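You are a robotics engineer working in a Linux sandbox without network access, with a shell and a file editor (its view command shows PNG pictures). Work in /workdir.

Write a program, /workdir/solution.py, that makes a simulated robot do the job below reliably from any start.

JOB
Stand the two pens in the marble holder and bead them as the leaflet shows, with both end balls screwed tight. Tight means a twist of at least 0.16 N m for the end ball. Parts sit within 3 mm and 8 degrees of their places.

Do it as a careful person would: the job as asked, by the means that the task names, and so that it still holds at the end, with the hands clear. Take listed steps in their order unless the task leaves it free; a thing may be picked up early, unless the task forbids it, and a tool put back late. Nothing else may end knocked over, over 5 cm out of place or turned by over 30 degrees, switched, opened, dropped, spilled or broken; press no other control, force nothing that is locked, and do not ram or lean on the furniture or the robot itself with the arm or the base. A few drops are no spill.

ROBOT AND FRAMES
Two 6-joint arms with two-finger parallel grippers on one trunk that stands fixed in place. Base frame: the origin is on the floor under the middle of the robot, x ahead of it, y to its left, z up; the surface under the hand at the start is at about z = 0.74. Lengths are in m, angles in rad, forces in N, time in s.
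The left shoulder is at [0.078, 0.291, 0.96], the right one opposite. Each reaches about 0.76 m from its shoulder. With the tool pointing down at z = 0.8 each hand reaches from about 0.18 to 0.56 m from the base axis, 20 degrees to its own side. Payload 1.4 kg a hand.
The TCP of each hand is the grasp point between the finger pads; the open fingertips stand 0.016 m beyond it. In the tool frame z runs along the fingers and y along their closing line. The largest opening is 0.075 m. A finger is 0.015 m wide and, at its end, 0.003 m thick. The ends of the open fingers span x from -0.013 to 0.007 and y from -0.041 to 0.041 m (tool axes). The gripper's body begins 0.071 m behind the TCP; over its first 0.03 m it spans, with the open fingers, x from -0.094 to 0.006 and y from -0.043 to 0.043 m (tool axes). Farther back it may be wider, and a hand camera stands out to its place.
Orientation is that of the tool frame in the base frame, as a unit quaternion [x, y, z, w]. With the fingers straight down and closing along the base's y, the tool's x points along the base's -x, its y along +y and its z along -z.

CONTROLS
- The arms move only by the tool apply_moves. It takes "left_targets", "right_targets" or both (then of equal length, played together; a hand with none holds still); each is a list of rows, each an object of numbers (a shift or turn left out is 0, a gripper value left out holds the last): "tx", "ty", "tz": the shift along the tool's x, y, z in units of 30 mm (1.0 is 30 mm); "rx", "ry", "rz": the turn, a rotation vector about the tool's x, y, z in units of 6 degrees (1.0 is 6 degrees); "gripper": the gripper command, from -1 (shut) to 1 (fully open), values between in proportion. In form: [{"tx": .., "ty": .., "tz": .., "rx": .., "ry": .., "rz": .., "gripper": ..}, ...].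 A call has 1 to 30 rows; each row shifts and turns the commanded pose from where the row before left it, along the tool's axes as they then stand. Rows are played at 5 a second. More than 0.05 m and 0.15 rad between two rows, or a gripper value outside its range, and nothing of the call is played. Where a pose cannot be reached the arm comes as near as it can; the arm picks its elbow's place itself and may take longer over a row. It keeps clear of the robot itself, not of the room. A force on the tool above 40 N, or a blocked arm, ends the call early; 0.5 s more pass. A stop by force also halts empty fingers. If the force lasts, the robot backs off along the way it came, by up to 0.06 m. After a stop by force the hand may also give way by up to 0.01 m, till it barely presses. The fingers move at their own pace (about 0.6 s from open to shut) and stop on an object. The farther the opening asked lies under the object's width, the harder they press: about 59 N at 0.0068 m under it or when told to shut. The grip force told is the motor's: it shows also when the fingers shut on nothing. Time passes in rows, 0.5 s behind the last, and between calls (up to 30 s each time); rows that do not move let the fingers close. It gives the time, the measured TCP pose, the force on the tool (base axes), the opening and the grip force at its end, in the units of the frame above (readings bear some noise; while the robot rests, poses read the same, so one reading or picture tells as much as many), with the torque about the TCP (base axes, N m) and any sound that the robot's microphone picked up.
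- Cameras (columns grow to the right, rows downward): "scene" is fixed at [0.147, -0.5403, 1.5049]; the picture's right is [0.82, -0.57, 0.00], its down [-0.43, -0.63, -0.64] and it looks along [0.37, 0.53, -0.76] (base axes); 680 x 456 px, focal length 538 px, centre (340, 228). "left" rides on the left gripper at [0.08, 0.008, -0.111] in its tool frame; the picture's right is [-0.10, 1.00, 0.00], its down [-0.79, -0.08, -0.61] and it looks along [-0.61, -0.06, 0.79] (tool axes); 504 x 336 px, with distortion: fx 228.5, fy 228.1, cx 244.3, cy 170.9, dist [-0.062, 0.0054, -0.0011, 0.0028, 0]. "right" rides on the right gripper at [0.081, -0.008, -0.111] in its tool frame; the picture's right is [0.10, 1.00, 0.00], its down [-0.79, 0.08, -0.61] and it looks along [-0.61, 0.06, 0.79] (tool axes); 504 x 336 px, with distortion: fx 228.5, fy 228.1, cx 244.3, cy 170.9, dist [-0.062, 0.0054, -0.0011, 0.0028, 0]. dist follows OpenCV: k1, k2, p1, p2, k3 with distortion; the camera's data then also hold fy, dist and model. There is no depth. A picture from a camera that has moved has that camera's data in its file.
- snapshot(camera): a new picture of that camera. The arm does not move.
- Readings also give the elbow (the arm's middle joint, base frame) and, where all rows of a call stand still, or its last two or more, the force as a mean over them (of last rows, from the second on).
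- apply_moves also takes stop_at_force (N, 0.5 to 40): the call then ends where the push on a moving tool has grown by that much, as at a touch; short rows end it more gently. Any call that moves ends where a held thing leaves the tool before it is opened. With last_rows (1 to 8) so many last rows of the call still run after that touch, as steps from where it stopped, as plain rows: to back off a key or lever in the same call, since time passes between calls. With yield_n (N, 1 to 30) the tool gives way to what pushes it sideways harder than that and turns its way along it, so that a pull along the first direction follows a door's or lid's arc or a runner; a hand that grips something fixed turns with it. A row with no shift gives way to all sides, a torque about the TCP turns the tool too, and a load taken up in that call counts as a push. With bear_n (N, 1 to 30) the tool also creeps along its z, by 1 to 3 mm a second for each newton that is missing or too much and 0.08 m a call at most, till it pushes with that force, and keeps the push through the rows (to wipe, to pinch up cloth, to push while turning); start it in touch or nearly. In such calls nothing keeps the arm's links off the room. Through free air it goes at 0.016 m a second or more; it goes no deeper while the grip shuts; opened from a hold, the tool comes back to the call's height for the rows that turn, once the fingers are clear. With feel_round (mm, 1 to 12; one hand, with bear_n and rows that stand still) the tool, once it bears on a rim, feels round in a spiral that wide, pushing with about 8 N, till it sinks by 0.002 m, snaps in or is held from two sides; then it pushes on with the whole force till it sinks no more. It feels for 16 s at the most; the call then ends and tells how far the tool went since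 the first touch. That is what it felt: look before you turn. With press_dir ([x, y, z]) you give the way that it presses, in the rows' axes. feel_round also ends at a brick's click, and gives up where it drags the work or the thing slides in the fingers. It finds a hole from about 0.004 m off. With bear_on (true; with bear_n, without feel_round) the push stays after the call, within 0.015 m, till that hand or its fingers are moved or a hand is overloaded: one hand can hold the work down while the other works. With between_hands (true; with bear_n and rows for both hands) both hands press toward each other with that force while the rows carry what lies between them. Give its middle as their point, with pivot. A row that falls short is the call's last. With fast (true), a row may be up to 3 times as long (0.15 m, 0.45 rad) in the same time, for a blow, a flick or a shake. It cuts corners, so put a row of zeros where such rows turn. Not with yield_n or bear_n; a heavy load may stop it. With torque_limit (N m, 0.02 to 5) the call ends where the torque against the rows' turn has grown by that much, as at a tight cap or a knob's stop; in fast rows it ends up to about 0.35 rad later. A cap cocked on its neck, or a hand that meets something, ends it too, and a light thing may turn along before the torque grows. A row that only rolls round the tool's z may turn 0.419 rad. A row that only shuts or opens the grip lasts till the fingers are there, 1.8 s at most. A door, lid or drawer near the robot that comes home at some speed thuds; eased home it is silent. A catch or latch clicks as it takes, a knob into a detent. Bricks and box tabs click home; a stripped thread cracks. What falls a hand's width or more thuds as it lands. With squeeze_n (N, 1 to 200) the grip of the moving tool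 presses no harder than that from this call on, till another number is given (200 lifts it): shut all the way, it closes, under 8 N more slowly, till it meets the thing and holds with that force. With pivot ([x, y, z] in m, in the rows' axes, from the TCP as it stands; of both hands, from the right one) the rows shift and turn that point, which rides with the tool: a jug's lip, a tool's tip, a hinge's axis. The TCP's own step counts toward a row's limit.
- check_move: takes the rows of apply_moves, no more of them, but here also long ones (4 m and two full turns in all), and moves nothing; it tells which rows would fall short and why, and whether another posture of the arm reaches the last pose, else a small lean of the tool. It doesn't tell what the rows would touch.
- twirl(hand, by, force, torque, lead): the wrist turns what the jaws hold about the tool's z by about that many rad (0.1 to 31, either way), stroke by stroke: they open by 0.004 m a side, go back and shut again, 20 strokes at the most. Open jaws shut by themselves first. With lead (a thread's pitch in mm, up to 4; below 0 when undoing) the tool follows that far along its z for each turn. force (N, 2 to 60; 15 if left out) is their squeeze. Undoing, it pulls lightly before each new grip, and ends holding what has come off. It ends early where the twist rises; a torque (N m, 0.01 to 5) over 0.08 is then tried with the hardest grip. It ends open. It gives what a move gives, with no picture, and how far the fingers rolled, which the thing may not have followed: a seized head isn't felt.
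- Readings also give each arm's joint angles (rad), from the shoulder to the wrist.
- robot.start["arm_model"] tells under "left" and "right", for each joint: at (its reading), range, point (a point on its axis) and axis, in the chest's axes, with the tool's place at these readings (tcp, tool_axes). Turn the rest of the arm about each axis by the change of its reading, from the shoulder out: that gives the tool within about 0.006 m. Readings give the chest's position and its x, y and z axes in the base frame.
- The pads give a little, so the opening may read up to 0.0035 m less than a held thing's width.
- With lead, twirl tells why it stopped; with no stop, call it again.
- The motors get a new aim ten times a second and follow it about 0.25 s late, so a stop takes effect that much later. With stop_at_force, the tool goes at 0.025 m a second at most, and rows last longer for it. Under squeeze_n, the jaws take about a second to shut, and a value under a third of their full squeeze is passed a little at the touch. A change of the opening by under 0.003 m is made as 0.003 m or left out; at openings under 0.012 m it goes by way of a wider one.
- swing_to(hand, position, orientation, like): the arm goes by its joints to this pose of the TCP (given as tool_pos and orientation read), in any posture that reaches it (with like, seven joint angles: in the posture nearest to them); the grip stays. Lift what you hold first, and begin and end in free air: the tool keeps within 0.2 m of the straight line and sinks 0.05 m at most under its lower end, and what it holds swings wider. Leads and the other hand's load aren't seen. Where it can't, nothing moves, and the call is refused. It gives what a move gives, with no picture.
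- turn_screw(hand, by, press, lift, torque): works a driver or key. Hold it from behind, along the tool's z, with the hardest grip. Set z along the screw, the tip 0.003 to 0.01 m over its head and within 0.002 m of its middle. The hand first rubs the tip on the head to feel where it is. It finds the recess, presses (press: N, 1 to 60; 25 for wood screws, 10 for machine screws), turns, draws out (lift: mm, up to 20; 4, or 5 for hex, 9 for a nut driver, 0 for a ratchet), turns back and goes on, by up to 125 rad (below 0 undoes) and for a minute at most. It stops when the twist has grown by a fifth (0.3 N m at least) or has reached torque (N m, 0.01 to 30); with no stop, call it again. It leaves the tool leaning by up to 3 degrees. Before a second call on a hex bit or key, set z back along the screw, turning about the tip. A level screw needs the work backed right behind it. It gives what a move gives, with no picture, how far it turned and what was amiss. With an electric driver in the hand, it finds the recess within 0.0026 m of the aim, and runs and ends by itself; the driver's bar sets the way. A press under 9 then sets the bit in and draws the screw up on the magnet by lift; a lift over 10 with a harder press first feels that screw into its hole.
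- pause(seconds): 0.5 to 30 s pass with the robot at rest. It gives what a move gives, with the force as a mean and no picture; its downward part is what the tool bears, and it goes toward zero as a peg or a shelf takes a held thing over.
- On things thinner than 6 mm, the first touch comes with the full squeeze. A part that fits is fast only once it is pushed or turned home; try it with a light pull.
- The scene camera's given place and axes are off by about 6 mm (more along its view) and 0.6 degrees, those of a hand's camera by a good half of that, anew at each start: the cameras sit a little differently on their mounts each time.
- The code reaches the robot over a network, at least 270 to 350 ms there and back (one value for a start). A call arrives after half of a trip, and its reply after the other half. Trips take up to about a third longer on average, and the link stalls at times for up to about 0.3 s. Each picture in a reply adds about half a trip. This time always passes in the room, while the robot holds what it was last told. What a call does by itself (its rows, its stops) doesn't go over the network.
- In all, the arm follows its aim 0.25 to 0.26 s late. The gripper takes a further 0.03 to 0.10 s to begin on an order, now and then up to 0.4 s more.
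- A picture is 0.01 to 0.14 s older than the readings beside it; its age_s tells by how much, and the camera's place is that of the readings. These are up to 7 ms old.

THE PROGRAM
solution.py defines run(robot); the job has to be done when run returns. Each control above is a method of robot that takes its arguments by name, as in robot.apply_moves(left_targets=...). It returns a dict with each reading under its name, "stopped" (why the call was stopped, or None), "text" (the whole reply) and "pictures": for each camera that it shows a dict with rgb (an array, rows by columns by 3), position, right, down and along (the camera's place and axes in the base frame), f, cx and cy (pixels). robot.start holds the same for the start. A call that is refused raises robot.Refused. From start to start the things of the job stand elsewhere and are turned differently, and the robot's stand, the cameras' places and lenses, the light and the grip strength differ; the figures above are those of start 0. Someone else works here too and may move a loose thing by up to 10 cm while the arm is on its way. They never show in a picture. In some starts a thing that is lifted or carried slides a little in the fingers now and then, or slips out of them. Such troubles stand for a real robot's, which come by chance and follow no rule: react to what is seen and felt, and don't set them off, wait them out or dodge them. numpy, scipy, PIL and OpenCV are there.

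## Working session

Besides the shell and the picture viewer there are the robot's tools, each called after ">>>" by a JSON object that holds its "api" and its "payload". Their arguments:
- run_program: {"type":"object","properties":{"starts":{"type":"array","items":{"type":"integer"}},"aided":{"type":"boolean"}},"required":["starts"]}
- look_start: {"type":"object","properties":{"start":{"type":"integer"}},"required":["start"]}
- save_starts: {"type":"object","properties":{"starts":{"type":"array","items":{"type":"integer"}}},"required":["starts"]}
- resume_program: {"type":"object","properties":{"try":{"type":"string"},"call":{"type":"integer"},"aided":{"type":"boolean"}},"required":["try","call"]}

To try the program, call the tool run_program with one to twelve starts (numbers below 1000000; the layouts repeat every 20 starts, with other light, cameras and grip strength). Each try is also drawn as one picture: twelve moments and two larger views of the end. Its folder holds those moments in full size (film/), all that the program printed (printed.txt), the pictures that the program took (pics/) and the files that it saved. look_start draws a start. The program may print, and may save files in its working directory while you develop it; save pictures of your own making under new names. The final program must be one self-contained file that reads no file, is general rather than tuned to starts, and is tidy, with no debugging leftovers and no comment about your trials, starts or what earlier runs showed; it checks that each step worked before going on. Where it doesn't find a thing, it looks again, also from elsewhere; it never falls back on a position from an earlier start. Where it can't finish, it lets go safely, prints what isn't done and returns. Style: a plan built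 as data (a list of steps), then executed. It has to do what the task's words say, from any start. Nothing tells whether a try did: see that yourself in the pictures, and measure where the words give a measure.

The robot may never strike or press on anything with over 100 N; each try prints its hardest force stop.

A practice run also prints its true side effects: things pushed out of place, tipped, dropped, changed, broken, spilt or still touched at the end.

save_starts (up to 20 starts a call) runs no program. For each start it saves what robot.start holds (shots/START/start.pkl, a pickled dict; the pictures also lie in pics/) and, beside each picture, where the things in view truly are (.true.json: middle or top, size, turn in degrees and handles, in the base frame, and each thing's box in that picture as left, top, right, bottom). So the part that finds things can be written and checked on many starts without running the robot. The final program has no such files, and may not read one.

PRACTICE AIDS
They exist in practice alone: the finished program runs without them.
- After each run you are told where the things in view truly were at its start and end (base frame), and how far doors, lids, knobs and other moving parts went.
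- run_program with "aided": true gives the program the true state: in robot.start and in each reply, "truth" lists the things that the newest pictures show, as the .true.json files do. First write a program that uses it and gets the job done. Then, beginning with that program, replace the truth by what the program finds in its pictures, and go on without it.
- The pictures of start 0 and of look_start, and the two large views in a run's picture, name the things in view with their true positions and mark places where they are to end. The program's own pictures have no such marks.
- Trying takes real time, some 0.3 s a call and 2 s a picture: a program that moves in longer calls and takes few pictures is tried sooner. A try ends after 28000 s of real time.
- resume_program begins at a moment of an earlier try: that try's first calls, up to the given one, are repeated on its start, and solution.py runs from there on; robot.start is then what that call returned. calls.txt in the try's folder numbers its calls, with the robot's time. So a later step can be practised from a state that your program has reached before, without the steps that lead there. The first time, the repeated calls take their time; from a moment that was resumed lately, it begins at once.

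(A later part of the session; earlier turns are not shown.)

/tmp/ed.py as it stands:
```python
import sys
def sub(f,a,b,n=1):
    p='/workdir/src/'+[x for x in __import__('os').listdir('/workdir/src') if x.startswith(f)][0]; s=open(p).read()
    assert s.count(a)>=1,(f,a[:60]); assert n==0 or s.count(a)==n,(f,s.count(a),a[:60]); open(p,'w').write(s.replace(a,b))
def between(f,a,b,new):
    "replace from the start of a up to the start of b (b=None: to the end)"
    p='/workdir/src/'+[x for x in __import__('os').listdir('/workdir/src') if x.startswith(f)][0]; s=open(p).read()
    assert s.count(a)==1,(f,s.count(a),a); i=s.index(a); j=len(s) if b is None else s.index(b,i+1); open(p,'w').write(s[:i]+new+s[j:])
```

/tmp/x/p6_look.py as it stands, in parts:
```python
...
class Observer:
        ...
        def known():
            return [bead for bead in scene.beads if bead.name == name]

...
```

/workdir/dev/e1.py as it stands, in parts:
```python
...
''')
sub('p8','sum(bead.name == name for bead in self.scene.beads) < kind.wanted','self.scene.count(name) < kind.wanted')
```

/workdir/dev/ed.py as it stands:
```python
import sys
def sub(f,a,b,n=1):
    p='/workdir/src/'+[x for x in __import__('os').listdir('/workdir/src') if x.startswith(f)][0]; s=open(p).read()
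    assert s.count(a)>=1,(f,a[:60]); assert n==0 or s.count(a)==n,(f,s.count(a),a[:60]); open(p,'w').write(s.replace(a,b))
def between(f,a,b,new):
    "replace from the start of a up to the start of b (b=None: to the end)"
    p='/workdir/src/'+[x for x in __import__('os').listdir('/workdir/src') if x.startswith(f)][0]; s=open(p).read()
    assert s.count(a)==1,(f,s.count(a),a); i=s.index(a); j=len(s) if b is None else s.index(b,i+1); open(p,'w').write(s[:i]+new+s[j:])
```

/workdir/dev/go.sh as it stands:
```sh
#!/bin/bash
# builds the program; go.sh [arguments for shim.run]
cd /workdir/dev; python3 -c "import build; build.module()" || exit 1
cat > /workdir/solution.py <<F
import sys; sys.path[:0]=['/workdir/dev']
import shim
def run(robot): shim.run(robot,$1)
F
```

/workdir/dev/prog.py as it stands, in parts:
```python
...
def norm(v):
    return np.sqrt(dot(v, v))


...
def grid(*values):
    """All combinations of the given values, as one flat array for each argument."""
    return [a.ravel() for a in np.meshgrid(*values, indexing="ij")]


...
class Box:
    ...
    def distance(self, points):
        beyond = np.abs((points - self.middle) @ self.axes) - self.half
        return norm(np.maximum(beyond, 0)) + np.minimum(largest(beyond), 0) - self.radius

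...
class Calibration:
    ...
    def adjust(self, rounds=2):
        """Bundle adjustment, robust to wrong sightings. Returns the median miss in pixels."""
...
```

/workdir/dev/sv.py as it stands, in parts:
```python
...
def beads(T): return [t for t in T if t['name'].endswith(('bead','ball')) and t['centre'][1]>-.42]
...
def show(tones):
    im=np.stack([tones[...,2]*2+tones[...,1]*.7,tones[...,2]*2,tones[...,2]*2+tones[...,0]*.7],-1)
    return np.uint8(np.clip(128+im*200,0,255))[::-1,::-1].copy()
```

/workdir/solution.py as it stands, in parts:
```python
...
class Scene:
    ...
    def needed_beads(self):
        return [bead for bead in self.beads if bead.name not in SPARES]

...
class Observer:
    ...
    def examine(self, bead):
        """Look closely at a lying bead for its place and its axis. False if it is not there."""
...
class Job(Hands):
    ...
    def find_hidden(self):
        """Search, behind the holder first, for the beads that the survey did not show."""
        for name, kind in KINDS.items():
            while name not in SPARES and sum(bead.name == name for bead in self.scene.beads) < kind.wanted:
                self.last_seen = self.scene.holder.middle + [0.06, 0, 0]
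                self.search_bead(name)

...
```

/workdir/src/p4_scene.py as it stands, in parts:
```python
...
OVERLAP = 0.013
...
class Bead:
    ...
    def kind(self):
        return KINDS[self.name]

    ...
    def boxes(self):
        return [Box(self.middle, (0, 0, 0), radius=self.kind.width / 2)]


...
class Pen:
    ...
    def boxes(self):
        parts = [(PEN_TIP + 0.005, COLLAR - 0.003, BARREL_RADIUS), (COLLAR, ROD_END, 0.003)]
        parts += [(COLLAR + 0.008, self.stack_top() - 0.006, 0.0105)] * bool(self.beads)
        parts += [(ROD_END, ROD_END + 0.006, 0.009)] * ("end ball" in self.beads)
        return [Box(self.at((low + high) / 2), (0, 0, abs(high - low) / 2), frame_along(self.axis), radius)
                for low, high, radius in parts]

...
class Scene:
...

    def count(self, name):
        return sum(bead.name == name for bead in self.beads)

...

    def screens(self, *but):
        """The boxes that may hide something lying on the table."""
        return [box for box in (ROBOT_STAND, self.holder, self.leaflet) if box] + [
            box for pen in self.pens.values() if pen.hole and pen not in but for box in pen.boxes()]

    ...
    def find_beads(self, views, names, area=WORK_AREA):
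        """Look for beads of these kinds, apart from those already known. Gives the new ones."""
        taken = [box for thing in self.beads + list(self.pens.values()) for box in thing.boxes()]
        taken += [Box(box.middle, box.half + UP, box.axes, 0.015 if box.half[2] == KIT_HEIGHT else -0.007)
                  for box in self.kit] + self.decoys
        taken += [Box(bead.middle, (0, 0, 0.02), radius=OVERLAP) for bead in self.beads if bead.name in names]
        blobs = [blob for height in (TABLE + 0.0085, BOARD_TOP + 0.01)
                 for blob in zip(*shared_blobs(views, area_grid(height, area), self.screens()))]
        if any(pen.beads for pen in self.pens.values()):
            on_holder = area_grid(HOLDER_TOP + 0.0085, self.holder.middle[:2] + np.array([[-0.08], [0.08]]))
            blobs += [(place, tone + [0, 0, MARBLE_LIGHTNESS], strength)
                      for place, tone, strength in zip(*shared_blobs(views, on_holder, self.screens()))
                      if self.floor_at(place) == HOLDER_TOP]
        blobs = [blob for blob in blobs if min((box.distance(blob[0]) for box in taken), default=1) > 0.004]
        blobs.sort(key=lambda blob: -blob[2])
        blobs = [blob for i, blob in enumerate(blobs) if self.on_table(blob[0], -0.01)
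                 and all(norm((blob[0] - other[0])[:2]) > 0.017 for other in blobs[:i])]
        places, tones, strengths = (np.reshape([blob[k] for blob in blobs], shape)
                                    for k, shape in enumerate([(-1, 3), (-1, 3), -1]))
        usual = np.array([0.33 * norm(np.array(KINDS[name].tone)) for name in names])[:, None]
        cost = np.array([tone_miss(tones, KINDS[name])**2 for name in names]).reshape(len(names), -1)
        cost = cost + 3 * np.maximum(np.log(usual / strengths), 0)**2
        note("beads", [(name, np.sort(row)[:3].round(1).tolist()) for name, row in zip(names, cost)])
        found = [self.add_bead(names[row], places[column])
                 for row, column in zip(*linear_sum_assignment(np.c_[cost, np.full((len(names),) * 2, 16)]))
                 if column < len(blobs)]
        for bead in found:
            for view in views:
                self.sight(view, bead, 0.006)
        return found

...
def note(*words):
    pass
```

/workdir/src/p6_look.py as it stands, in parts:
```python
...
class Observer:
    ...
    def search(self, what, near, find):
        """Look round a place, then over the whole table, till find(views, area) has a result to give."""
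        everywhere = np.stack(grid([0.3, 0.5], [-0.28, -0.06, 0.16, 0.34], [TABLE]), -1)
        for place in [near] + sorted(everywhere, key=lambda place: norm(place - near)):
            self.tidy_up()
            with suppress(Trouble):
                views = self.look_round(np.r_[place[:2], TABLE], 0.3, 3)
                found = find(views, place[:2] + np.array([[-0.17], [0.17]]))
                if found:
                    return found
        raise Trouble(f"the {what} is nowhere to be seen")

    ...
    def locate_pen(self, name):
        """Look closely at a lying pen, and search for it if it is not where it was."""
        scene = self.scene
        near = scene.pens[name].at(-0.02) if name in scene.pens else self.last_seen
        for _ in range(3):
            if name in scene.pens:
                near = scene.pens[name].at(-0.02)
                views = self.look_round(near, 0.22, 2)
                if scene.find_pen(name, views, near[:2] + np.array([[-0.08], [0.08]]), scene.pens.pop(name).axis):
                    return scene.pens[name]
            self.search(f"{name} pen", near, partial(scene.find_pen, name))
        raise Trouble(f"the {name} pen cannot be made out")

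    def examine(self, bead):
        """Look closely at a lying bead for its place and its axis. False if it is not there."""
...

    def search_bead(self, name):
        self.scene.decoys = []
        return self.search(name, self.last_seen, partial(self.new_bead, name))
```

```bash
cd /workdir/runs; for d in 0[456][0-9]_*; do [ -f $d/notes.txt ] && awk -v d=$d '/ survey [0-9]/{s=1} s&&/ beads \[/{last=$0; next} s&&last&&/ examined /{sub(/.*beads /,"",last); print d,last,$6,$7,$8,$9; last=""} /STEP/{last=""}' $d/notes.txt; done | grep -v "063_start505" | sed 's/\[(\|)\]//g' | cut -c1-110 | awk -F'[][]' '{split($2,a,","); print a[1], $0}' | sort -n | tail -22; echo; for d in 0[456][0-9]_*; do [ -f $d/notes.txt ] && grep -m1 " survey [0-9]" $d/notes.txt | grep -E "[[ ][0-3][],]" | sed "s/^/$d /"; done | cut -c1-120
```

```text
1.7 046_start137 'yellow hexagon', [1.7, 5.7, 37.1] [0.328 -0.16 0.747] [0
1.8 045_start105 'pink round', [1.8, 18.6, 23.5] [0.341 -0.003 0.748] [0
1.9 063_start576 'green melon', [1.9, 59.6, 60.2] [0.537 0.125 0.748] [0
2.2 060_start436 'end ball', [2.2, 3.8, 12.9] [0.645 0.04 0.75] [0
2.3 046_start139 'end ball', [2.3, 19.0, 20.0] [0.573 -0.274 0.761] [0
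2.5 058_start251 'yellow hexagon', [2.5, 23.1, 37.4] [0.452 0.044 0.748] [0
2.6 051_start201 'end ball', [2.6, 15.9, 30.3] [0.297 0.016 0.747] [-0.751
3.1 045_start105 'pink round', [3.1, 20.4, 22.1] [0.413 0.004 0.748] [0
3.3 047_start156 'orange hexagon', [3.3, 4.9, 24.0] [0.455 -0.232 0.748] [0
3.4 045_start105 'white disc', [3.4, 14.4, 20.4] [0.377 0.022 0.745] [0
3.5 046_start136 'end ball', [3.5, 27.0, 64.7] [0.644 0.036 0.75] [0
3.6 063_start596 'end ball', [3.6, 38.1, 52.7] [0.644 0.038 0.751] [0
4.4 051_start201 'end ball', [4.4, 22.1, 23.2] [0.338 0.025 0.747] [-0.781
4.7 051_start201 'end ball', [4.7, 18.2, 32.1] [0.326 0.022 0.747] [0.868
4.7 051_start201 'end ball', [4.7, 19.3, 25.7] [0.321 0.007 0.747] [-0.823
5.9 045_start105 'pink round', [5.9, 43.1, 43.1] [0.345 -0.011 0.748] [0.08
7.3 051_start218 'end ball', [7.3, 18.1, 28.1] [0.405 -0.296 0.747] [-0.998
9.6 045_start111 'pink round', [9.6, 24.0, 24.3] [0.334 0.085 0.748] [0
10.7 046_start122 'orange hexagon', [10.7, 11.6, 12.9] [0.278 0.05 0.749] [0.845
11.8 058_start240 'pink round', [11.8, 20.8, 23.9] [0.365 0.231 0.748] [0
12.1 063_start596 'end ball', [12.1, 20.9, 28.3] [0.47 0.068 0.747] [-0.099
14.3 063_start510 'pink round', [14.3, 14.5, 19.5] [0.176 0.08 0.748] [0

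051_start206 44 74 survey 0.284 14 [17, 2, 10, 7, 18, 8, 8, 8, 16, 13, 8, 10, 10, 6]
051_start210 44 76 survey 0.259 14 [8, 0, 7, 9, 6, 10, 7, 16, 9, 10, 9, 12, 8, 13]
051_start218 44 77 survey 0.375 14 [16, 16, 12, 10, 11, 10, 8, 14, 12, 10, 2, 11, 11, 10]
051_start219 44 74 survey 0.256 14 [3, 10, 9, 12, 4, 4, 8, 18, 10, 11, 7, 6, 13, 9]
055_start165 44 79 survey 0.25 14 [8, 11, 11, 8, 10, 8, 18, 6, 9, 10, 3, 13, 11, 5]
055_start219 44 74 survey 0.274 14 [3, 10, 12, 10, 4, 4, 8, 18, 10, 11, 7, 6, 13, 8]
055_start229 44 75 survey 0.3 14 [7, 6, 9, 7, 6, 12, 3, 7, 13, 10, 11, 12, 8, 11]
058_start246 44 77 survey 0.268 14 [17, 2, 9, 8, 18, 8, 9, 8, 17, 13, 8, 10, 11, 6]
058_start252 44 75 survey 0.293 14 [7, 8, 8, 10, 6, 10, 7, 16, 3, 8, 8, 12, 7, 12]
058_start255 44 77 survey 0.269 14 [4, 10, 9, 9, 4, 3, 10, 9, 9, 17, 7, 16, 7, 10]
058_start259 44 76 survey 0.303 14 [3, 11, 9, 12, 3, 4, 8, 18, 9, 9, 6, 6, 13, 8]
063_start505 44 75 survey 0.375 13 [12, 7, 11, 10, 7, 17, 6, 9, 3, 9, 12, 11, 5]
063_start518 44 79 survey 0.284 14 [16, 17, 12, 10, 10, 10, 7, 14, 12, 2, 10, 8, 9, 10]
063_start596 44 74 survey 0.268 14 [9, 7, 14, 10, 5, 9, 10, 12, 10, 8, 2, 7, 11, 6]
```

```bash
cd /workdir/dev; cat > e2.py <<'E'
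from ed import *
sub('p8','''        """Search, behind the holder first, for the beads that the survey did not show."""
''','''        """Check the beads that few pictures showed. Search, behind the holder first, for the missing ones."""
        for bead in self.scene.needed_beads():
            if bead in self.scene.beads and len(bead.mark.sightings) < 4 and not self.examine(bead):
                self.scene.beads.remove(bead)
''')
E
python3 e2.py; ./go.sh "last=4"; cat ../solution.py
```

```text
import sys; sys.path[:0]=['/workdir/dev']
import shim
def run(robot): shim.run(robot,last=4)
```

>>> {"api": "run_program", "payload": {"starts": [505,596,510,259], "aided": true}}

```text
start 505: the program ran to its end; ended at 274 s after 109 calls; force stops 0; side effects: none; picture: runs/064_start505/film.png
truly, at the start (base frame, m): marble pen holder middle [0.501, -0.267, 0.768], turned -37.0 degrees; beadable pen middle [0.375, 0.088, 0.758], turned 180.0 degrees; round bead middle [0.616, -0.143, 0.748], turned 125.0 degrees; disc bead middle [0.51, 0.271, 0.759], turned -85.0 degrees; melon bead middle [0.284, -0.12, 0.748], turned 59.0 degrees; disc bead middle [0.367, -0.092, 0.759], turned -91.0 degrees; round bead middle [0.47, 0.251, 0.758], turned 41.0 degrees; beadable pen middle [0.429, 0.088, 0.758], turned 0.0 degrees; round bead middle [0.596, 0.155, 0.748], turned 102.0 degrees; hexagon bead middle [0.444, -0.038, 0.748], turned -112.0 degrees; barrel bead middle [0.564, 0.298, 0.758], turned -65.0 degrees; hexagon bead middle [0.272, -0.137, 0.749], turned 69.0 degrees; end ball middle [0.669, 0.263, 0.749], turned -33.0 degrees; end ball middle [0.298, -0.077, 0.749], turned 105.0 degrees; bead board middle [0.457, -0.121, 0.751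], turned -91.0 degrees; spare bead middle [0.547, -0.094, 0.763], turned -91.0 degrees
truly, at the end (base frame, m): marble pen holder middle [0.47, -0.266, 0.768], turned -24.0 degrees; beadable pen middle [0.375, 0.088, 0.758], turned 180.0 degrees; round bead middle [0.616, -0.143, 0.748], turned 125.0 degrees; disc bead middle [0.51, 0.271, 0.759], turned -85.0 degrees; melon bead middle [0.284, -0.12, 0.748], turned 59.0 degrees; disc bead middle [0.367, -0.092, 0.759], turned -91.0 degrees; round bead middle [0.47, 0.251, 0.758], turned 41.0 degrees; beadable pen middle [0.429, 0.088, 0.758], turned 0.0 degrees; round bead middle [0.596, 0.155, 0.748], turned 102.0 degrees; hexagon bead middle [0.444, -0.038, 0.748], turned -112.0 degrees; barrel bead middle [0.564, 0.298, 0.758], turned -65.0 degrees; hexagon bead middle [0.272, -0.137, 0.749], turned 69.0 degrees; end ball middle [0.703, 0.185, 0.749], turned -34.0 degrees; end ball middle [0.298, -0.077, 0.749], turned 105.0 degrees; letter tile middle [0.332, -0.44, 0.769], turned -90.0 degrees; letter tile middle [0.378, -0.44, 0.769], turned -90.0 degrees
Both pens stand beaded in the holder, with their end balls tight.

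start 596: the program ran to its end; ended at 235 s after 88 calls; force stops 0; side effects: none; picture: runs/064_start596/film.png
truly, at the start (base frame, m): marble pen holder middle [0.572, 0.026, 0.768], turned -92.0 degrees; beadable pen middle [0.393, 0.059, 0.758], turned -179.0 degrees; round bead middle [0.346, -0.01, 0.748], turned -81.0 degrees; disc bead middle [0.489, 0.273, 0.759], turned -91.0 degrees; melon bead middle [0.624, 0.127, 0.748], turned -147.0 degrees; disc bead middle [0.445, -0.091, 0.759], turned -94.0 degrees; round bead middle [0.527, 0.282, 0.758], turned 160.0 degrees; beadable pen middle [0.447, 0.059, 0.758], turned 1.0 degrees; round bead middle [0.332, 0.18, 0.748], turned -27.0 degrees; hexagon bead middle [0.378, -0.052, 0.748], turned -80.0 degrees; barrel bead middle [0.478, 0.159, 0.748], turned 45.0 degrees; hexagon bead middle [0.445, -0.233, 0.748], turned -169.0 degrees; end ball middle [0.436, 0.329, 0.749], turned 74.0 degrees; end ball middle [0.636, 0.032, 0.749], turned -165.0 degrees; letter tile middle [0.382, -0.44, 0.769], turned -90.0 degrees; letter tile middle [0.428, -0.44, 0.769], turned -90.0 degrees
truly, at the end (base frame, m): marble pen holder middle [0.547, 0.024, 0.768], turned -78.0 degrees; beadable pen middle [0.393, 0.059, 0.758], turned 180.0 degrees; round bead middle [0.346, -0.01, 0.748], turned -81.0 degrees; disc bead middle [0.489, 0.273, 0.759], turned -91.0 degrees; melon bead middle [0.624, 0.127, 0.748], turned -147.0 degrees; disc bead middle [0.445, -0.091, 0.759], turned -94.0 degrees; round bead middle [0.527, 0.282, 0.758], turned 160.0 degrees; beadable pen middle [0.447, 0.059, 0.758], turned 0.0 degrees; round bead middle [0.332, 0.18, 0.748], turned -27.0 degrees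; hexagon bead middle [0.378, -0.052, 0.748], turned -80.0 degrees; barrel bead middle [0.478, 0.159, 0.748], turned 45.0 degrees; hexagon bead middle [0.445, -0.233, 0.748], turned -169.0 degrees; end ball middle [0.436, 0.329, 0.749], turned 74.0 degrees; end ball middle [0.636, 0.032, 0.749], turned -165.0 degrees; letter tile middle [0.382, -0.44, 0.769], turned -90.0 degrees; letter tile middle [0.428, -0.44, 0.769], turned -90.0 degrees
Both pens stand beaded in the holder, with their end balls tight.

start 510: the program ran to its end; ended at 235 s after 88 calls; force stops 0; side effects: none; picture: runs/064_start510/film.png
truly, at the start (base frame, m): marble pen holder middle [0.432, -0.02, 0.768], turned 4.0 degrees; beadable pen middle [0.204, -0.029, 0.758], turned 178.0 degrees; round bead middle [0.422, -0.303, 0.748], turned 30.0 degrees; disc bead middle [0.325, 0.168, 0.759], turned -90.0 degrees; melon bead middle [0.226, -0.216, 0.748], turned -161.0 degrees; disc bead middle [0.265, -0.192, 0.759], turned -90.0 degrees; round bead middle [0.176, 0.082, 0.748], turned -117.0 degrees; beadable pen middle [0.258, -0.032, 0.758], turned -2.0 degrees; round bead middle [0.433, 0.235, 0.748], turned 136.0 degrees; hexagon bead middle [0.214, -0.153, 0.748], turned -88.0 degrees; barrel bead middle [0.463, 0.071, 0.748], turned -39.0 degrees; hexagon bead middle [0.406, -0.255, 0.758], turned 53.0 degrees; end ball middle [0.306, 0.201, 0.749], turned 134.0 degrees; end ball middle [0.389, -0.145, 0.749], turned -56.0 degrees; spare bead middle [0.265, 0.112, 0.763], turned -90.0 degrees; bead board middle [0.355, -0.22, 0.751], turned -90.0 degrees
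truly, at the end (base frame, m): marble pen holder middle [0.432, -0.02, 0.768], turned 4.0 degrees; beadable pen middle [0.204, -0.029, 0.758], turned 178.0 degrees; round bead middle [0.422, -0.303, 0.748], turned 30.0 degrees; disc bead middle [0.325, 0.168, 0.759], turned -90.0 degrees; melon bead middle [0.226, -0.216, 0.748], turned -161.0 degrees; disc bead middle [0.265, -0.192, 0.759], turned -90.0 degrees; round bead middle [0.176, 0.082, 0.748], turned -117.0 degrees; beadable pen middle [0.258, -0.032, 0.758], turned -2.0 degrees; round bead middle [0.433, 0.235, 0.748], turned 136.0 degrees; hexagon bead middle [0.214, -0.153, 0.748], turned -88.0 degrees; barrel bead middle [0.463, 0.071, 0.748], turned -39.0 degrees; hexagon bead middle [0.406, -0.255, 0.758], turned 53.0 degrees; end ball middle [0.306, 0.201, 0.749], turned 134.0 degrees; end ball middle [0.389, -0.145, 0.749], turned -56.0 degrees; letter tile middle [0.232, -0.54, 0.769], turned -90.0 degrees; letter tile middle [0.324, -0.54, 0.769], turned -90.0 degrees
Both pens stand beaded in the holder, with their end balls tight.

start 259: the program ran to its end; ended at 143 s after 56 calls; force stops 0; side effects: none; picture: runs/064_start259/film.png
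truly, at the start (base frame, m): marble pen holder middle [0.609, -0.064, 0.768], turned -137.0 degrees; beadable pen middle [0.393, -0.091, 0.758], turned -179.0 degrees; round bead middle [0.37, -0.372, 0.748], turned 59.0 degrees; disc bead middle [0.446, 0.135, 0.759], turned -84.0 degrees; melon bead middle [0.637, -0.304, 0.758], turned 91.0 degrees; disc bead middle [0.454, -0.254, 0.759], turned -92.0 degrees; round bead middle [0.328, 0.117, 0.748], turned -6.0 degrees; beadable pen middle [0.447, -0.091, 0.758], turned 1.0 degrees; round bead middle [0.686, 0.125, 0.749], turned -81.0 degrees; hexagon bead middle [0.413, -0.294, 0.748], turned 116.0 degrees; barrel bead middle [0.493, -0.027, 0.748], turned -139.0 degrees; hexagon bead middle [0.588, -0.162, 0.748], turned 72.0 degrees; end ball middle [0.353, -0.055, 0.749], turned -78.0 degrees; end ball middle [0.574, -0.282, 0.759], turned -115.0 degrees; spare bead middle [0.393, 0.073, 0.763], turned -84.0 degrees; letter tile middle [0.382, -0.59, 0.769], turned -90.0 degrees
truly, at the end (base frame, m): marble pen holder middle [0.609, -0.064, 0.768], turned -137.0 degrees; beadable pen middle [0.393, -0.091, 0.758], turned -179.0 degrees; round bead middle [0.37, -0.372, 0.748], turned 59.0 degrees; disc bead middle [0.446, 0.135, 0.759], turned -84.0 degrees; melon bead middle [0.637, -0.304, 0.758], turned 91.0 degrees; disc bead middle [0.454, -0.254, 0.759], turned -92.0 degrees; round bead middle [0.328, 0.117, 0.748], turned -6.0 degrees; beadable pen middle [0.447, -0.091, 0.758], turned 1.0 degrees; round bead middle [0.686, 0.125, 0.749], turned -81.0 degrees; hexagon bead middle [0.413, -0.294, 0.748], turned 116.0 degrees; barrel bead middle [0.493, -0.027, 0.748], turned -139.0 degrees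; hexagon bead middle [0.588, -0.162, 0.748], turned 72.0 degrees; end ball middle [0.353, -0.055, 0.749], turned -78.0 degrees; end ball middle [0.574, -0.282, 0.759], turned -115.0 degrees; letter tile middle [0.382, -0.59, 0.769], turned -90.0 degrees; letter tile middle [0.428, -0.59, 0.769], turned -90.0 degrees
Both pens stand beaded in the holder, with their end balls tight.
```

```bash
cd /workdir/runs; for d in 064_*; do echo == $d; grep -v "CHECKPOINT\| holder \[\| gold 0\| purple 0\|pink round', \[.*white" $d/notes.txt | cut -c1-150; done
```

```text
== 064_start259
0 0 STEP survey
44 76 survey 0.274 14 [3, 11, 9, 12, 2, 4, 8, 18, 8, 9, 6, 5, 13, 8]
44 76 STEP check_holder
46 110 track [0.6 -0.3 -3.9] 0.522
46 110 STEP find_hidden
50 118 examined pink round [0.372 -0.367 0.748] [0 0 1] 0.175 2
54 130 examined green melon [0.639 -0.296 0.758] [0 0 1] 0.174 2
54 130 STEP bring_holder_in_reach
54 130 hardship 3.15
54 130 STEP clear_the_way
56 143 PRINT Both pens stand beaded in the holder, with their end balls tight.
56 143 END cpu 43
== 064_start505
0 0 STEP survey
44 75 survey 0.302 14 [12, 7, 11, 8, 10, 7, 17, 6, 9, 3, 9, 12, 11, 5]
44 75 STEP check_holder
47 109 track [0.7 1.8 7.6] 0.402
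47 109 STEP find_hidden
62 153 beads [('end ball', [24.7, 25.6, 48.6])]
62 153 beads [('end ball', [24.7, 25.6, 48.6])]
69 170 beads [('end ball', [18.6, 37.3])]
69 170 beads [('end ball', [18.6, 37.3])]
76 186 beads [('end ball', [10.1, 15.0, 53.9])]
86 216 double yellow hexagon of end ball
86 216 examined end ball [0.436 -0.037 0.747] [-0.584 -0.811 -0.036] -0.0398 4
86 216 STEP bring_holder_in_reach
86 216 hardship 20.9
86 216 shift (array([-2.99999748e-02, -3.89146726e-05,  2.09439510e-01]), np.float64(1.9181972464943262))
91 235 track [0.5 0.7 5.3] 0.368
93 238 track [0.864 0.912 0.72] 0.353
107 262 track [1 1.5 10.1] 0.438
107 262 hardship 1.89
107 262 STEP clear_the_way
109 273 PRINT Both pens stand beaded in the holder, with their end balls tight.
109 273 END cpu 52
== 064_start510
0 0 STEP survey
44 78 survey 0.316 13 [8, 7, 10, 6, 10, 7, 16, 9, 9, 12, 12, 8, 12]
44 78 STEP check_holder
46 110 track [0 -0.6 2.8] 0.453
46 110 STEP find_hidden
54 133 beads [('pink round', [18.3, 23.3, 25.3])]
54 133 beads [('pink round', [18.3, 23.3, 25.3])]
62 156 beads [('pink round', [24.0, 30.2, 31.3])]
62 156 beads [('pink round', [24.0, 30.2, 31.3])]
69 173 beads [('pink round', [31.7, 31.8, 32.5])]
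69 173 beads [('pink round', [31.7, 31.8, 32.5])]
76 189 beads [('pink round', [14.6, 15.9, 19.0])]
81 202 beads [('pink round', [15.8, 19.1, 25.2])]
86 215 examined pink round [0.174 0.079 0.748] [0 0 1] 0.141 2
86 215 STEP bring_holder_in_reach
86 215 hardship 2.09
86 215 STEP clear_the_way
88 235 PRINT Both pens stand beaded in the holder, with their end balls tight.
88 235 END cpu 47
== 064_start596
0 0 STEP survey
44 74 survey 0.311 13 [9, 7, 14, 10, 5, 9, 10, 12, 10, 8, 7, 12, 6]
44 74 STEP check_holder
46 108 track [-0.1 0.4 -2.4] 0.41
46 108 STEP find_hidden
54 132 beads [('end ball', [2.1, 2.6, 14.7])]
64 162 examined end ball [0.647 0.038 0.751] [0 0 1] 0.0344 4
64 162 STEP bring_holder_in_reach
64 162 hardship 26.1
64 162 shift (array([-0.02976382, -0.003757  ,  0.20943951]), np.float64(3.6002208129773896))
68 181 track [1.5 -1.4 35.8] 0.214
70 184 track [-1.1 6 -6.1] 0.0554
86 222 track [4.6 1.8 38.6] 0.462
86 222 hardship 3.47
86 222 STEP clear_the_way
88 235 PRINT Both pens stand beaded in the holder, with their end balls tight.
88 235 END cpu 57
```

```bash
cd /workdir/dev; grep -n "examine(\|drop_doubles\|last_seen\|\.count(" ../src/*.py; cat ../src/p7_hands.py | sed -n 1,250p
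```

```text
../src/p4_scene.py:246:    def drop_doubles(self, bead):
../src/p6_look.py:17:        self.last_seen = HANDY
../src/p6_look.py:113:                scene.drop_doubles(bead)
../src/p6_look.py:176:        near = scene.pens[name].at(-0.02) if name in scene.pens else self.last_seen
../src/p6_look.py:186:    def examine(self, bead):
../src/p6_look.py:205:        scene.drop_doubles(bead)
../src/p6_look.py:216:            if self.examine(bead):
../src/p6_look.py:219:            self.last_seen = bead.middle
../src/p6_look.py:224:        scene, known = self.scene, self.scene.count(name)
../src/p6_look.py:229:                scene.beads += [bead] * self.examine(bead)
../src/p6_look.py:230:                if scene.count(name) > known:
../src/p6_look.py:236:        return self.search(name, self.last_seen, partial(self.new_bead, name))
../src/p7_hands.py:39:        self.last_seen = self.held_pose()[0]
../src/p8_job.py:22:            if bead in self.scene.beads and len(bead.mark.sightings) < 4 and not self.examine(bead):
../src/p8_job.py:25:            while name not in SPARES and self.scene.count(name) < kind.wanted:
../src/p8_job.py:26:                self.last_seen = self.scene.holder.middle + [0.06, 0, 0]


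# ----------------------------------------------------------------------------------------------
# Handling
# ----------------------------------------------------------------------------------------------

GENTLE, FULL = 25, 200
TEST_SHIFT, TEST_PULL, OVER_BALL = 0.005, 0.02, 0.028
TIGHT = 0.18

# Where to aim, one try after the other, beside the place that the pictures give: with a bead ahead and
# to the side, with a pen to the side.
BEAD_NUDGES = 0.0015 * np.array([(0, 0), (0, 0), (1, 0), (-1, 0), (0, 1), (0, -1), (0, 0), (1.5, 0), (-1.5, 0)])
PEN_NUDGES = (0, 0, 0.005, -0.005)


class Hands(Observer):
    """The skills: picking up, putting down, standing a pen, threading and screwing."""

    def __init__(self, robot):
        super().__init__(robot)
        self.held = self.grasp = self.origin = None

    def hold(self, thing, grasp):
        """Note what a hand holds now, as balls in its tool frame."""
        self.held, self.grasp = thing, grasp
        if isinstance(thing, Pen):
            along = np.linspace(PEN_TIP + 0.004, ROD_END, 14)[:, None] - PEN_GRIP
            grasp.arm.load = np.c_[grasp.spot + along * thing.axis @ grasp.axes, [0.006] * len(along)]
        else:
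            grasp.arm.load = np.r_[grasp.spot, thing.kind.foot][None]

    def held_pose(self):
        """Where the gripped spot is now, and the axis of the held thing."""
        tcp, axes = self.grasp.arm.pose()
        return tcp + axes @ self.grasp.spot, axes @ self.grasp.axes.T @ self.held.axis

    def release(self):
        self.last_seen = self.held_pose()[0]
        self.motion.grip(self.grasp.arm, self.grasp.opening)
        self.held, self.grasp.arm.load = None, np.zeros((0, 4))

    def still_held(self):
        width = self.grasp.arm.width
        if isinstance(self.held, Pen):
            return 0.0012 < width < 2 * BARREL_RADIUS + 0.002
        return self.held.kind.width - 0.006 < width < max(self.held.kind.width, self.held.kind.height) + 0.002

    def check_grip(self):
        """Raise if the thing is not between the fingers, or has slipped out."""
        if not self.still_held():
            name, arm = self.held.name, self.grasp.arm
            note("width", arm.width * 1e3)
            self.release()
            raise Trouble(f"the {arm.name} hand does not hold the {name}")

    def lift(self, arm, height):
        point = arm.pose()[0]
        self.motion.slide(arm, point + min(0.015, height) * way_up(point), touch=25)
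        self.motion.slide(arm, point + height * way_up(point), pace=STEADY)

    def withdraw(self, arm):
        """Free a hand from close quarters: back along its fingers if they lie flat and are empty, else up."""
        loaded = len(arm.load) > 0
        if not loaded and arm.squeeze > 5:
            self.motion.grip(arm, min(arm.width + 0.014, FULLY_OPEN))
        if arm.clearance(arm.q, arm.width, self.obstacles()) < 0.015:
            point, axes = arm.pose()
            way = -axes[:, 2] if axes[2, 2] > -0.55 and not loaded else way_up(point)
            steps = point + np.arange(0.01, 0.065, 0.01)[:, None] * way
            reachable = np.cumprod(arm.joints_for(steps, axes)[1] > 0.02).sum()
            if reachable:
                self.motion.slide(arm, steps[reachable - 1], touch=20)

    def descend(self, arm, point, axes, touch, pace=SLOW, within=np.inf):
        """Go down to a pose, or till something is touched. Gives how far above it the tool ends.

        The joints' friction holds it back and can feign a touch, so within a height it goes on as long
        as it gains ground.
        """
        short = (arm.pose()[0] - point)[2]
        while True:
            self.motion.slide(arm, point, axes, pace, touch)
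            before, short = short, (arm.pose()[0] - point)[2]
            if not 0.002 < short < min(before - 0.001, within):
                return short

    def reach_for(self, grasp, point, sighted):
        """Bring the open hand round a spot of a lying thing. sighted(view) gives the spot anew, or None."""
        arm, motion, up = grasp.arm, self.motion, way_up(point)
        self.park(motion.other(arm))
        motion.grip(arm, grasp.opening)
        self.go(arm, arm.joints_for(grasp.tool_at(point) + HOVER * up, grasp.axes)[0])
        for height in (HOVER, NEAR):
            motion.slide(arm, grasp.tool_at(point) + height * up, grasp.axes, touch=20)
            found = sighted(self.snap(arm))
            point = point if found is None else found
        motion.settle(arm, grasp.tool_at(point) + NEAR * up, 0.001)
        if self.descend(arm, grasp.tool_at(point), grasp.axes, 12) > 0.003:
            raise Trouble("the fingers met something on the way down")
        motion.settle(arm, grasp.tool_at(point), 0.0008)
        tcp, axes = arm.pose()
        self.origin = axes, point
        return replace(grasp, axes=axes, spot=(point - tcp) @ axes * [1, 0, 1])

    def pick_bead(self, bead, grasp):
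        def sighted(view):
            if self.scene.sight(view, bead, 0.005):
                self.calibration.adjust()
                ray = view.axes @ bead.mark.sightings[-1][1]
                return view.eye + ray * dot(ray, bead.middle - view.eye)
            if self.scene.outline_in_sight(view, bead, 0.9):
                raise Trouble(f"the {bead.name} is no longer where it was")
            return None

        grasp = self.reach_for(grasp, bead.middle, sighted)
        for squeeze in (GENTLE, FULL):
            self.motion.grip(grasp.arm, 0, squeeze)
        self.scene.beads.remove(bead)
        self.hold(bead, grasp)
        self.check_grip()
        self.lift(grasp.arm, HOVER)
        self.check_grip()
        note("picked", bead.name, grasp.arm.name, grasp.spot * 1e3, grasp.arm.width * 1e3)

    def pick_pen(self, pen, grasp):
        views = []

        def sighted(view):
            views.append(view)
            fit = self.scene.fit_pen(pen, views, 0.001)
            note("pen fit", fit)
            if fit < 0.2 and view.shows(pen.middle, self.scene.screens()):
                raise Trouble(f"the {pen.name} pen is no longer where it was")
            return pen.at(PEN_GRIP)

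        grasp = self.reach_for(grasp, pen.at(PEN_GRIP), sighted)
        self.motion.grip(grasp.arm, 0, FULL)
        del self.scene.pens[pen.name]
        self.hold(pen, grasp)
        self.lift(grasp.arm, HOVER)
        self.check_grip()
        note("picked", pen.name, grasp.arm.name, grasp.spot * 1e3, grasp.arm.width * 1e3)

    def put_down(self, axes, place):
        """Set the held thing down, with the gripped spot at about this place."""
        arm, thing = self.grasp.arm, self.held
        point = place - axes @ self.grasp.spot
        self.park(self.motion.other(arm))
        self.go(arm, arm.joints_for(point + HOVER * way_up(place), axes)[0], STEADY)
        self.check_grip()
        self.motion.slide(arm, point + 0.008 * way_up(place), axes)
        self.descend(arm, point - 0.002 * UP, axes, 7, CREEP)
        middle, axis = self.held_pose()
        self.release()
        self.lift(arm, HOVER)
        if isinstance(thing, Pen):
            self.scene.pens[thing.name] = Pen(thing.name, middle - PEN_GRIP * axis, axis)
        else:
            self.scene.add_bead(thing.name, middle).handled = True

    def shift_holder(self, shift):
        """Grip the holder across its width and draw it over the table to a new pose."""
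        scene, arm = self.scene, shift.grasp.arm

        def sighted(view):
            pose = scene.track_holder(view)
            return None if pose is None else np.r_[pose[:2], scene.holder.middle[2]]

        grasp = self.reach_for(shift.grasp, scene.holder.middle, sighted)
        self.motion.grip(arm, 0, FULL)
        if abs(arm.width - 2 * HOLDER_HALF[1]) > 0.005:
            raise Trouble(f"the {arm.name} hand missed the holder")
        axes = turn((shift.pose - scene.holder_pose())[2] * UP) @ grasp.axes
        scene.set_holder(shift.pose)
        point = scene.holder.middle - axes @ grasp.spot + 0.002 * UP
        self.motion.slide(arm, point, axes, CREEP)
        self.motion.settle(arm, point, 0.004)
        self.motion.grip(arm, FULLY_OPEN)
        self.lift(arm, HOVER)

    def bearings(self, cameras, offset):
        """What each camera tells of where the tool has to be: a level direction, and how far along that.

        offset(view) tells how far across the view the target lies from the held thing, or gives None.
        """
        tcp, views = self.grasp.arm.pose()[0], [self.snap(camera) for camera in cameras]
        seen = [(sideways(view, self.held_pose()[0]), offset(view)) for view in views]
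        return [(side, shift + dot(side, tcp)) for side, shift in seen if shift is not None]

    def line_up(self, axes, point, cameras, offset, tolerance, earlier=()):
        """Where the tool has to be to have the held thing over its target, from a guess and earlier bearings."""
        arm = self.grasp.arm
        for _ in range(3):
            self.motion.slide(arm, point, axes)
            self.motion.settle(arm, point, 0.0012)
            seen = self.bearings(cameras, offset)
            if not seen:
                raise Trouble("the target is not where it was")
            sides, reaches = map(np.array, zip(*seen, *earlier))
            point = point + np.linalg.solve(sides.T @ sides + 0.02 * np.eye(3), sides.T @ (reaches - sides @ point))
            note("line up", (point - arm.pose()[0]) * 1e3)
            if norm((point - arm.pose()[0])[:2]) < tolerance:
                break
        return point

    def post(self, arm, posts):
        """Bring a watching hand to the first of these postures to which it has a way. Tells if there was one."""
        for post in posts:
            path = self.route(arm, post)
            if path is not None:
                with suppress(FallsShort):
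                    self.motion.follow(arm, path, FAST)
                self.open_wide(arm)
                return True
        note("NO POST")
        return False

    def take_positions(self, target, axes, posts):
        """Bring the held thing high over its target and post the other hand. Gives the cameras to use."""
        arm, other = self.grasp.arm, self.motion.other(self.grasp.arm)
        self.park(other)
        self.go(arm, arm.joints_for(target - axes @ self.grasp.spot, axes)[0], STEADY)
        self.check_grip()
        return [arm, other] if self.post(other, posts) else [arm]

    def watch_pen(self, side, attitudes, costs, rating):
        """The best of these attitudes for the pen over a hole, and postures for the other hand to watch it."""
        place, target = self.scene.hole(side) + rises(PEN_HANG + GAP, 0.03)[:, 0]
        return self.planner.watched(self.grasp, attitudes, costs, place, target, rating)

    def bring_pen_over(self, side):
        """Hold the pen upright over a hole, however it has turned in the fingers, with the other hand watching."""
        arm, other = self.grasp.arm, self.motion.other(self.grasp.arm)
        for tolerance in (0.05, 0.08, 0.11):
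            attitudes = upright_attitudes(self.grasp.axes, self.held.axis)
            load, arm.load = arm.load, arm.load[:0]
            costs = self.planner.insertion_costs(arm, side, attitudes, self.grasp.spot)
            arm.load = load
            axes, posts = self.watch_pen(side, attitudes, costs, pen_rating)
            if other not in self.take_positions(self.scene.hole(side) + (PEN_HANG + 0.03) * UP, axes, posts):
                raise NoRoom(f"the {other.name} hand cannot watch the {self.held.name} pen")
            axis, fit = fit_held_pen(self.snap(other), self.held.name, *self.held_pose(), arm.pose()[1][:, 1])
            note("held pen", axis, fit)
            if fit < 0.2:
                raise Trouble(f"the {self.held.name} pen cannot be made out in the hand")
            self.hold(replace(self.held, axis=axis), replace(self.grasp, axes=arm.pose()[1]))
            if axis[2] > np.cos(tolerance):
                return axes
        raise Trouble(f"the {self.held.name} pen keeps turning in the fingers")
```

```bash
cd /workdir/dev; cat > e3.py <<'E'
from ed import *
between('p4','    def count(self, name):','    def screens(self','''    def doubles(self, bead):
        """The other beads that would overlap this one."""
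        return [other for other in self.beads if other is not bead and norm(other.middle - bead.middle) < OVERLAP]

    def drop_doubles(self, bead):
        for other in self.doubles(bead):
            note("double", other.name, "of", bead.name)
            self.beads.remove(other)
            other.mark.sightings.clear()

''')
sub('p4','''        cost = cost + 3 * np.maximum(np.log(usual / strengths), 0)**2
''','''        cost = cost + 3 * np.maximum(np.log(usual / strengths), 0)**2
        cost = cost + 6 * np.any([box.distance(places) < 0.004 for box in self.kit], 0)
''')
sub('p4','''        """Look for beads of these kinds, apart from those already known. Gives the new ones."""
''','''        """Look for beads of these kinds, apart from those already known. Gives the new ones.

        The edges of the wooden pen rest look like golden beads, so there a blob has to match well.
        """
''')
sub('p6','''        scene.drop_doubles(bead)
        self.calibration.adjust()
''','''        self.calibration.adjust()
''')
sub('p6','''            if self.examine(bead):
                return bead
''','''            if self.examine(bead):
                scene.drop_doubles(bead)
                return bead
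''')
between('p6','''        scene, known = self.scene, self.scene.count(name)''','    def search_bead(self, name):','''        scene = self.scene
        for _ in range(2):
            if not scene.find_beads(views, [name], area):
                break
            bead = scene.beads.pop()
            scene.decoys += bead.boxes()
            if self.examine(bead) and not scene.doubles(bead):
                scene.beads.append(bead)
                return bead
        return None

''')
sub('p6','grid([0.3, 0.5], [-0.28','grid([0.3, 0.56], [-0.28')
sub('p8','self.scene.count(name) < kind.wanted','sum(bead.name == name for bead in self.scene.beads) < kind.wanted')
sub('p8','if bead in self.scene.beads and len(bead.mark.sightings) < 4 and','if len(bead.mark.sightings) < 4 and')
E
python3 e3.py; cat ed.py; sed -n 136,146p ../src/p6_look.py; sed -n 184,240p ../src/p6_look.py; grep -n "def doubles" -B3 -A16 ../src/p4_scene.py
```

```text
import sys
def sub(f,a,b,n=1):
    p='/workdir/src/'+[x for x in __import__('os').listdir('/workdir/src') if x.startswith(f)][0]; s=open(p).read()
    assert s.count(a)>=1,(f,a[:60]); assert n==0 or s.count(a)==n,(f,s.count(a),a[:60]); open(p,'w').write(s.replace(a,b))
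def between(f,a,b,new):
    "replace from the start of a up to the start of b (b=None: to the end)"
    p='/workdir/src/'+[x for x in __import__('os').listdir('/workdir/src') if x.startswith(f)][0]; s=open(p).read()
    assert s.count(a)==1,(f,s.count(a),a); i=s.index(a); j=len(s) if b is None else s.index(b,i+1); open(p,'w').write(s[:i]+new+s[j:])
                found = find(views, place[:2] + np.array([[-0.17], [0.17]]))
                if found:
                    return found
        raise Trouble(f"the {what} is nowhere to be seen")

    def check_holder(self):
        """Look where the holder is, keeping clear of wherever it may be. Tells if it has been moved."""
        scene, old = self.scene, self.scene.holder
        tall = any(pen.hole for pen in scene.pens.values())
        scene.keep_out = [Box(old.middle, (0.12, 0.09, 0.14 if tall else 0.02), old.axes, 0.02)
                          if old else UNKNOWN_TABLE]
        raise Trouble(f"the {name} pen cannot be made out")

    def examine(self, bead):
        """Look closely at a lying bead for its place and its axis. False if it is not there."""
        scene, views, fit = self.scene, [], None
        bead.mark = scene.new_mark(bead.middle)
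        for elevation in (1.15, 0.7, 1.3, 0.9):
            views.append(self.look_at(bead.middle, 0.18, elevation, views, bead))
            if scene.sight(views[-1], bead, 0.008):
                self.calibration.adjust()
            if len(views) - len(bead.mark.sightings) > 1:
                break
            fit = scene.fit_axis(bead, views) if len(bead.mark.sightings) > 1 else None
            if fit and fit[2] > 0.02:
                break
        if not fit:
            return False
        bead.mark.sightings.clear()
        bead.mark, bead.axis = scene.new_mark(fit[0]), fit[1]
        for view in views:
            scene.sight(view, bead, 0.002)
        self.calibration.adjust()
        note("examined", bead.name, bead.middle, bead.axis, fit[2], len(views))
        return True

    def locate_bead(self, name, wanted_at):
        """The lying bead of this kind nearest to a place, closely looked at. It is searched for if need be."""
        scene = self.scene
        bead = min((bead for bead in scene.beads if bead.name == name),
                   key=lambda bead: norm(bead.middle - wanted_at), default=None)
        if bead:
            if self.examine(bead):
                scene.drop_doubles(bead)
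                return bead
            scene.beads.remove(bead)
            self.last_seen = bead.middle
        return self.search_bead(name)

    def new_bead(self, name, views, area):
        """A bead of this kind, other than the known ones, that the pictures show and a close look bears out."""
        scene = self.scene
        for _ in range(2):
            if not scene.find_beads(views, [name], area):
                break
            bead = scene.beads.pop()
            scene.decoys += bead.boxes()
            if self.examine(bead) and not scene.doubles(bead):
                scene.beads.append(bead)
                return bead
        return None

    def search_bead(self, name):
        self.scene.decoys = []
        return self.search(name, self.last_seen, partial(self.new_bead, name))
240-    def needed_beads(self):
241-        return [bead for bead in self.beads if bead.name not in SPARES]
242-
243:    def doubles(self, bead):
244-        """The other beads that would overlap this one."""
245-        return [other for other in self.beads if other is not bead and norm(other.middle - bead.middle) < OVERLAP]
246-
247-    def drop_doubles(self, bead):
248-        for other in self.doubles(bead):
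249-            note("double", other.name, "of", bead.name)
250-            self.beads.remove(other)
251-            other.mark.sightings.clear()
252-
253-    def screens(self, *but):
254-        """The boxes that may hide something lying on the table."""
255-        return [box for box in (ROBOT_STAND, self.holder, self.leaflet) if box] + [
256-            box for pen in self.pens.values() if pen.hole and pen not in but for box in pen.boxes()]
257-
258-    def floor_at(self, point):
259-        """The height on which a bead at this place rests."""
```

```bash
cd /workdir/dev; cat > e4.py <<'E'
from ed import *
sub('p6','''            bead = scene.beads.pop()
            scene.decoys += bead.boxes()
            if self.examine(bead) and not scene.doubles(bead):
                scene.beads.append(bead)
                return bead
''','''            bead = scene.beads[-1]
            scene.decoys += bead.boxes()
            if self.examine(bead) and not scene.doubles(bead):
                return bead
            scene.beads.remove(bead)
''')
E
python3 e4.py; ./go.sh "last=99"
```

```text
(no output)
```

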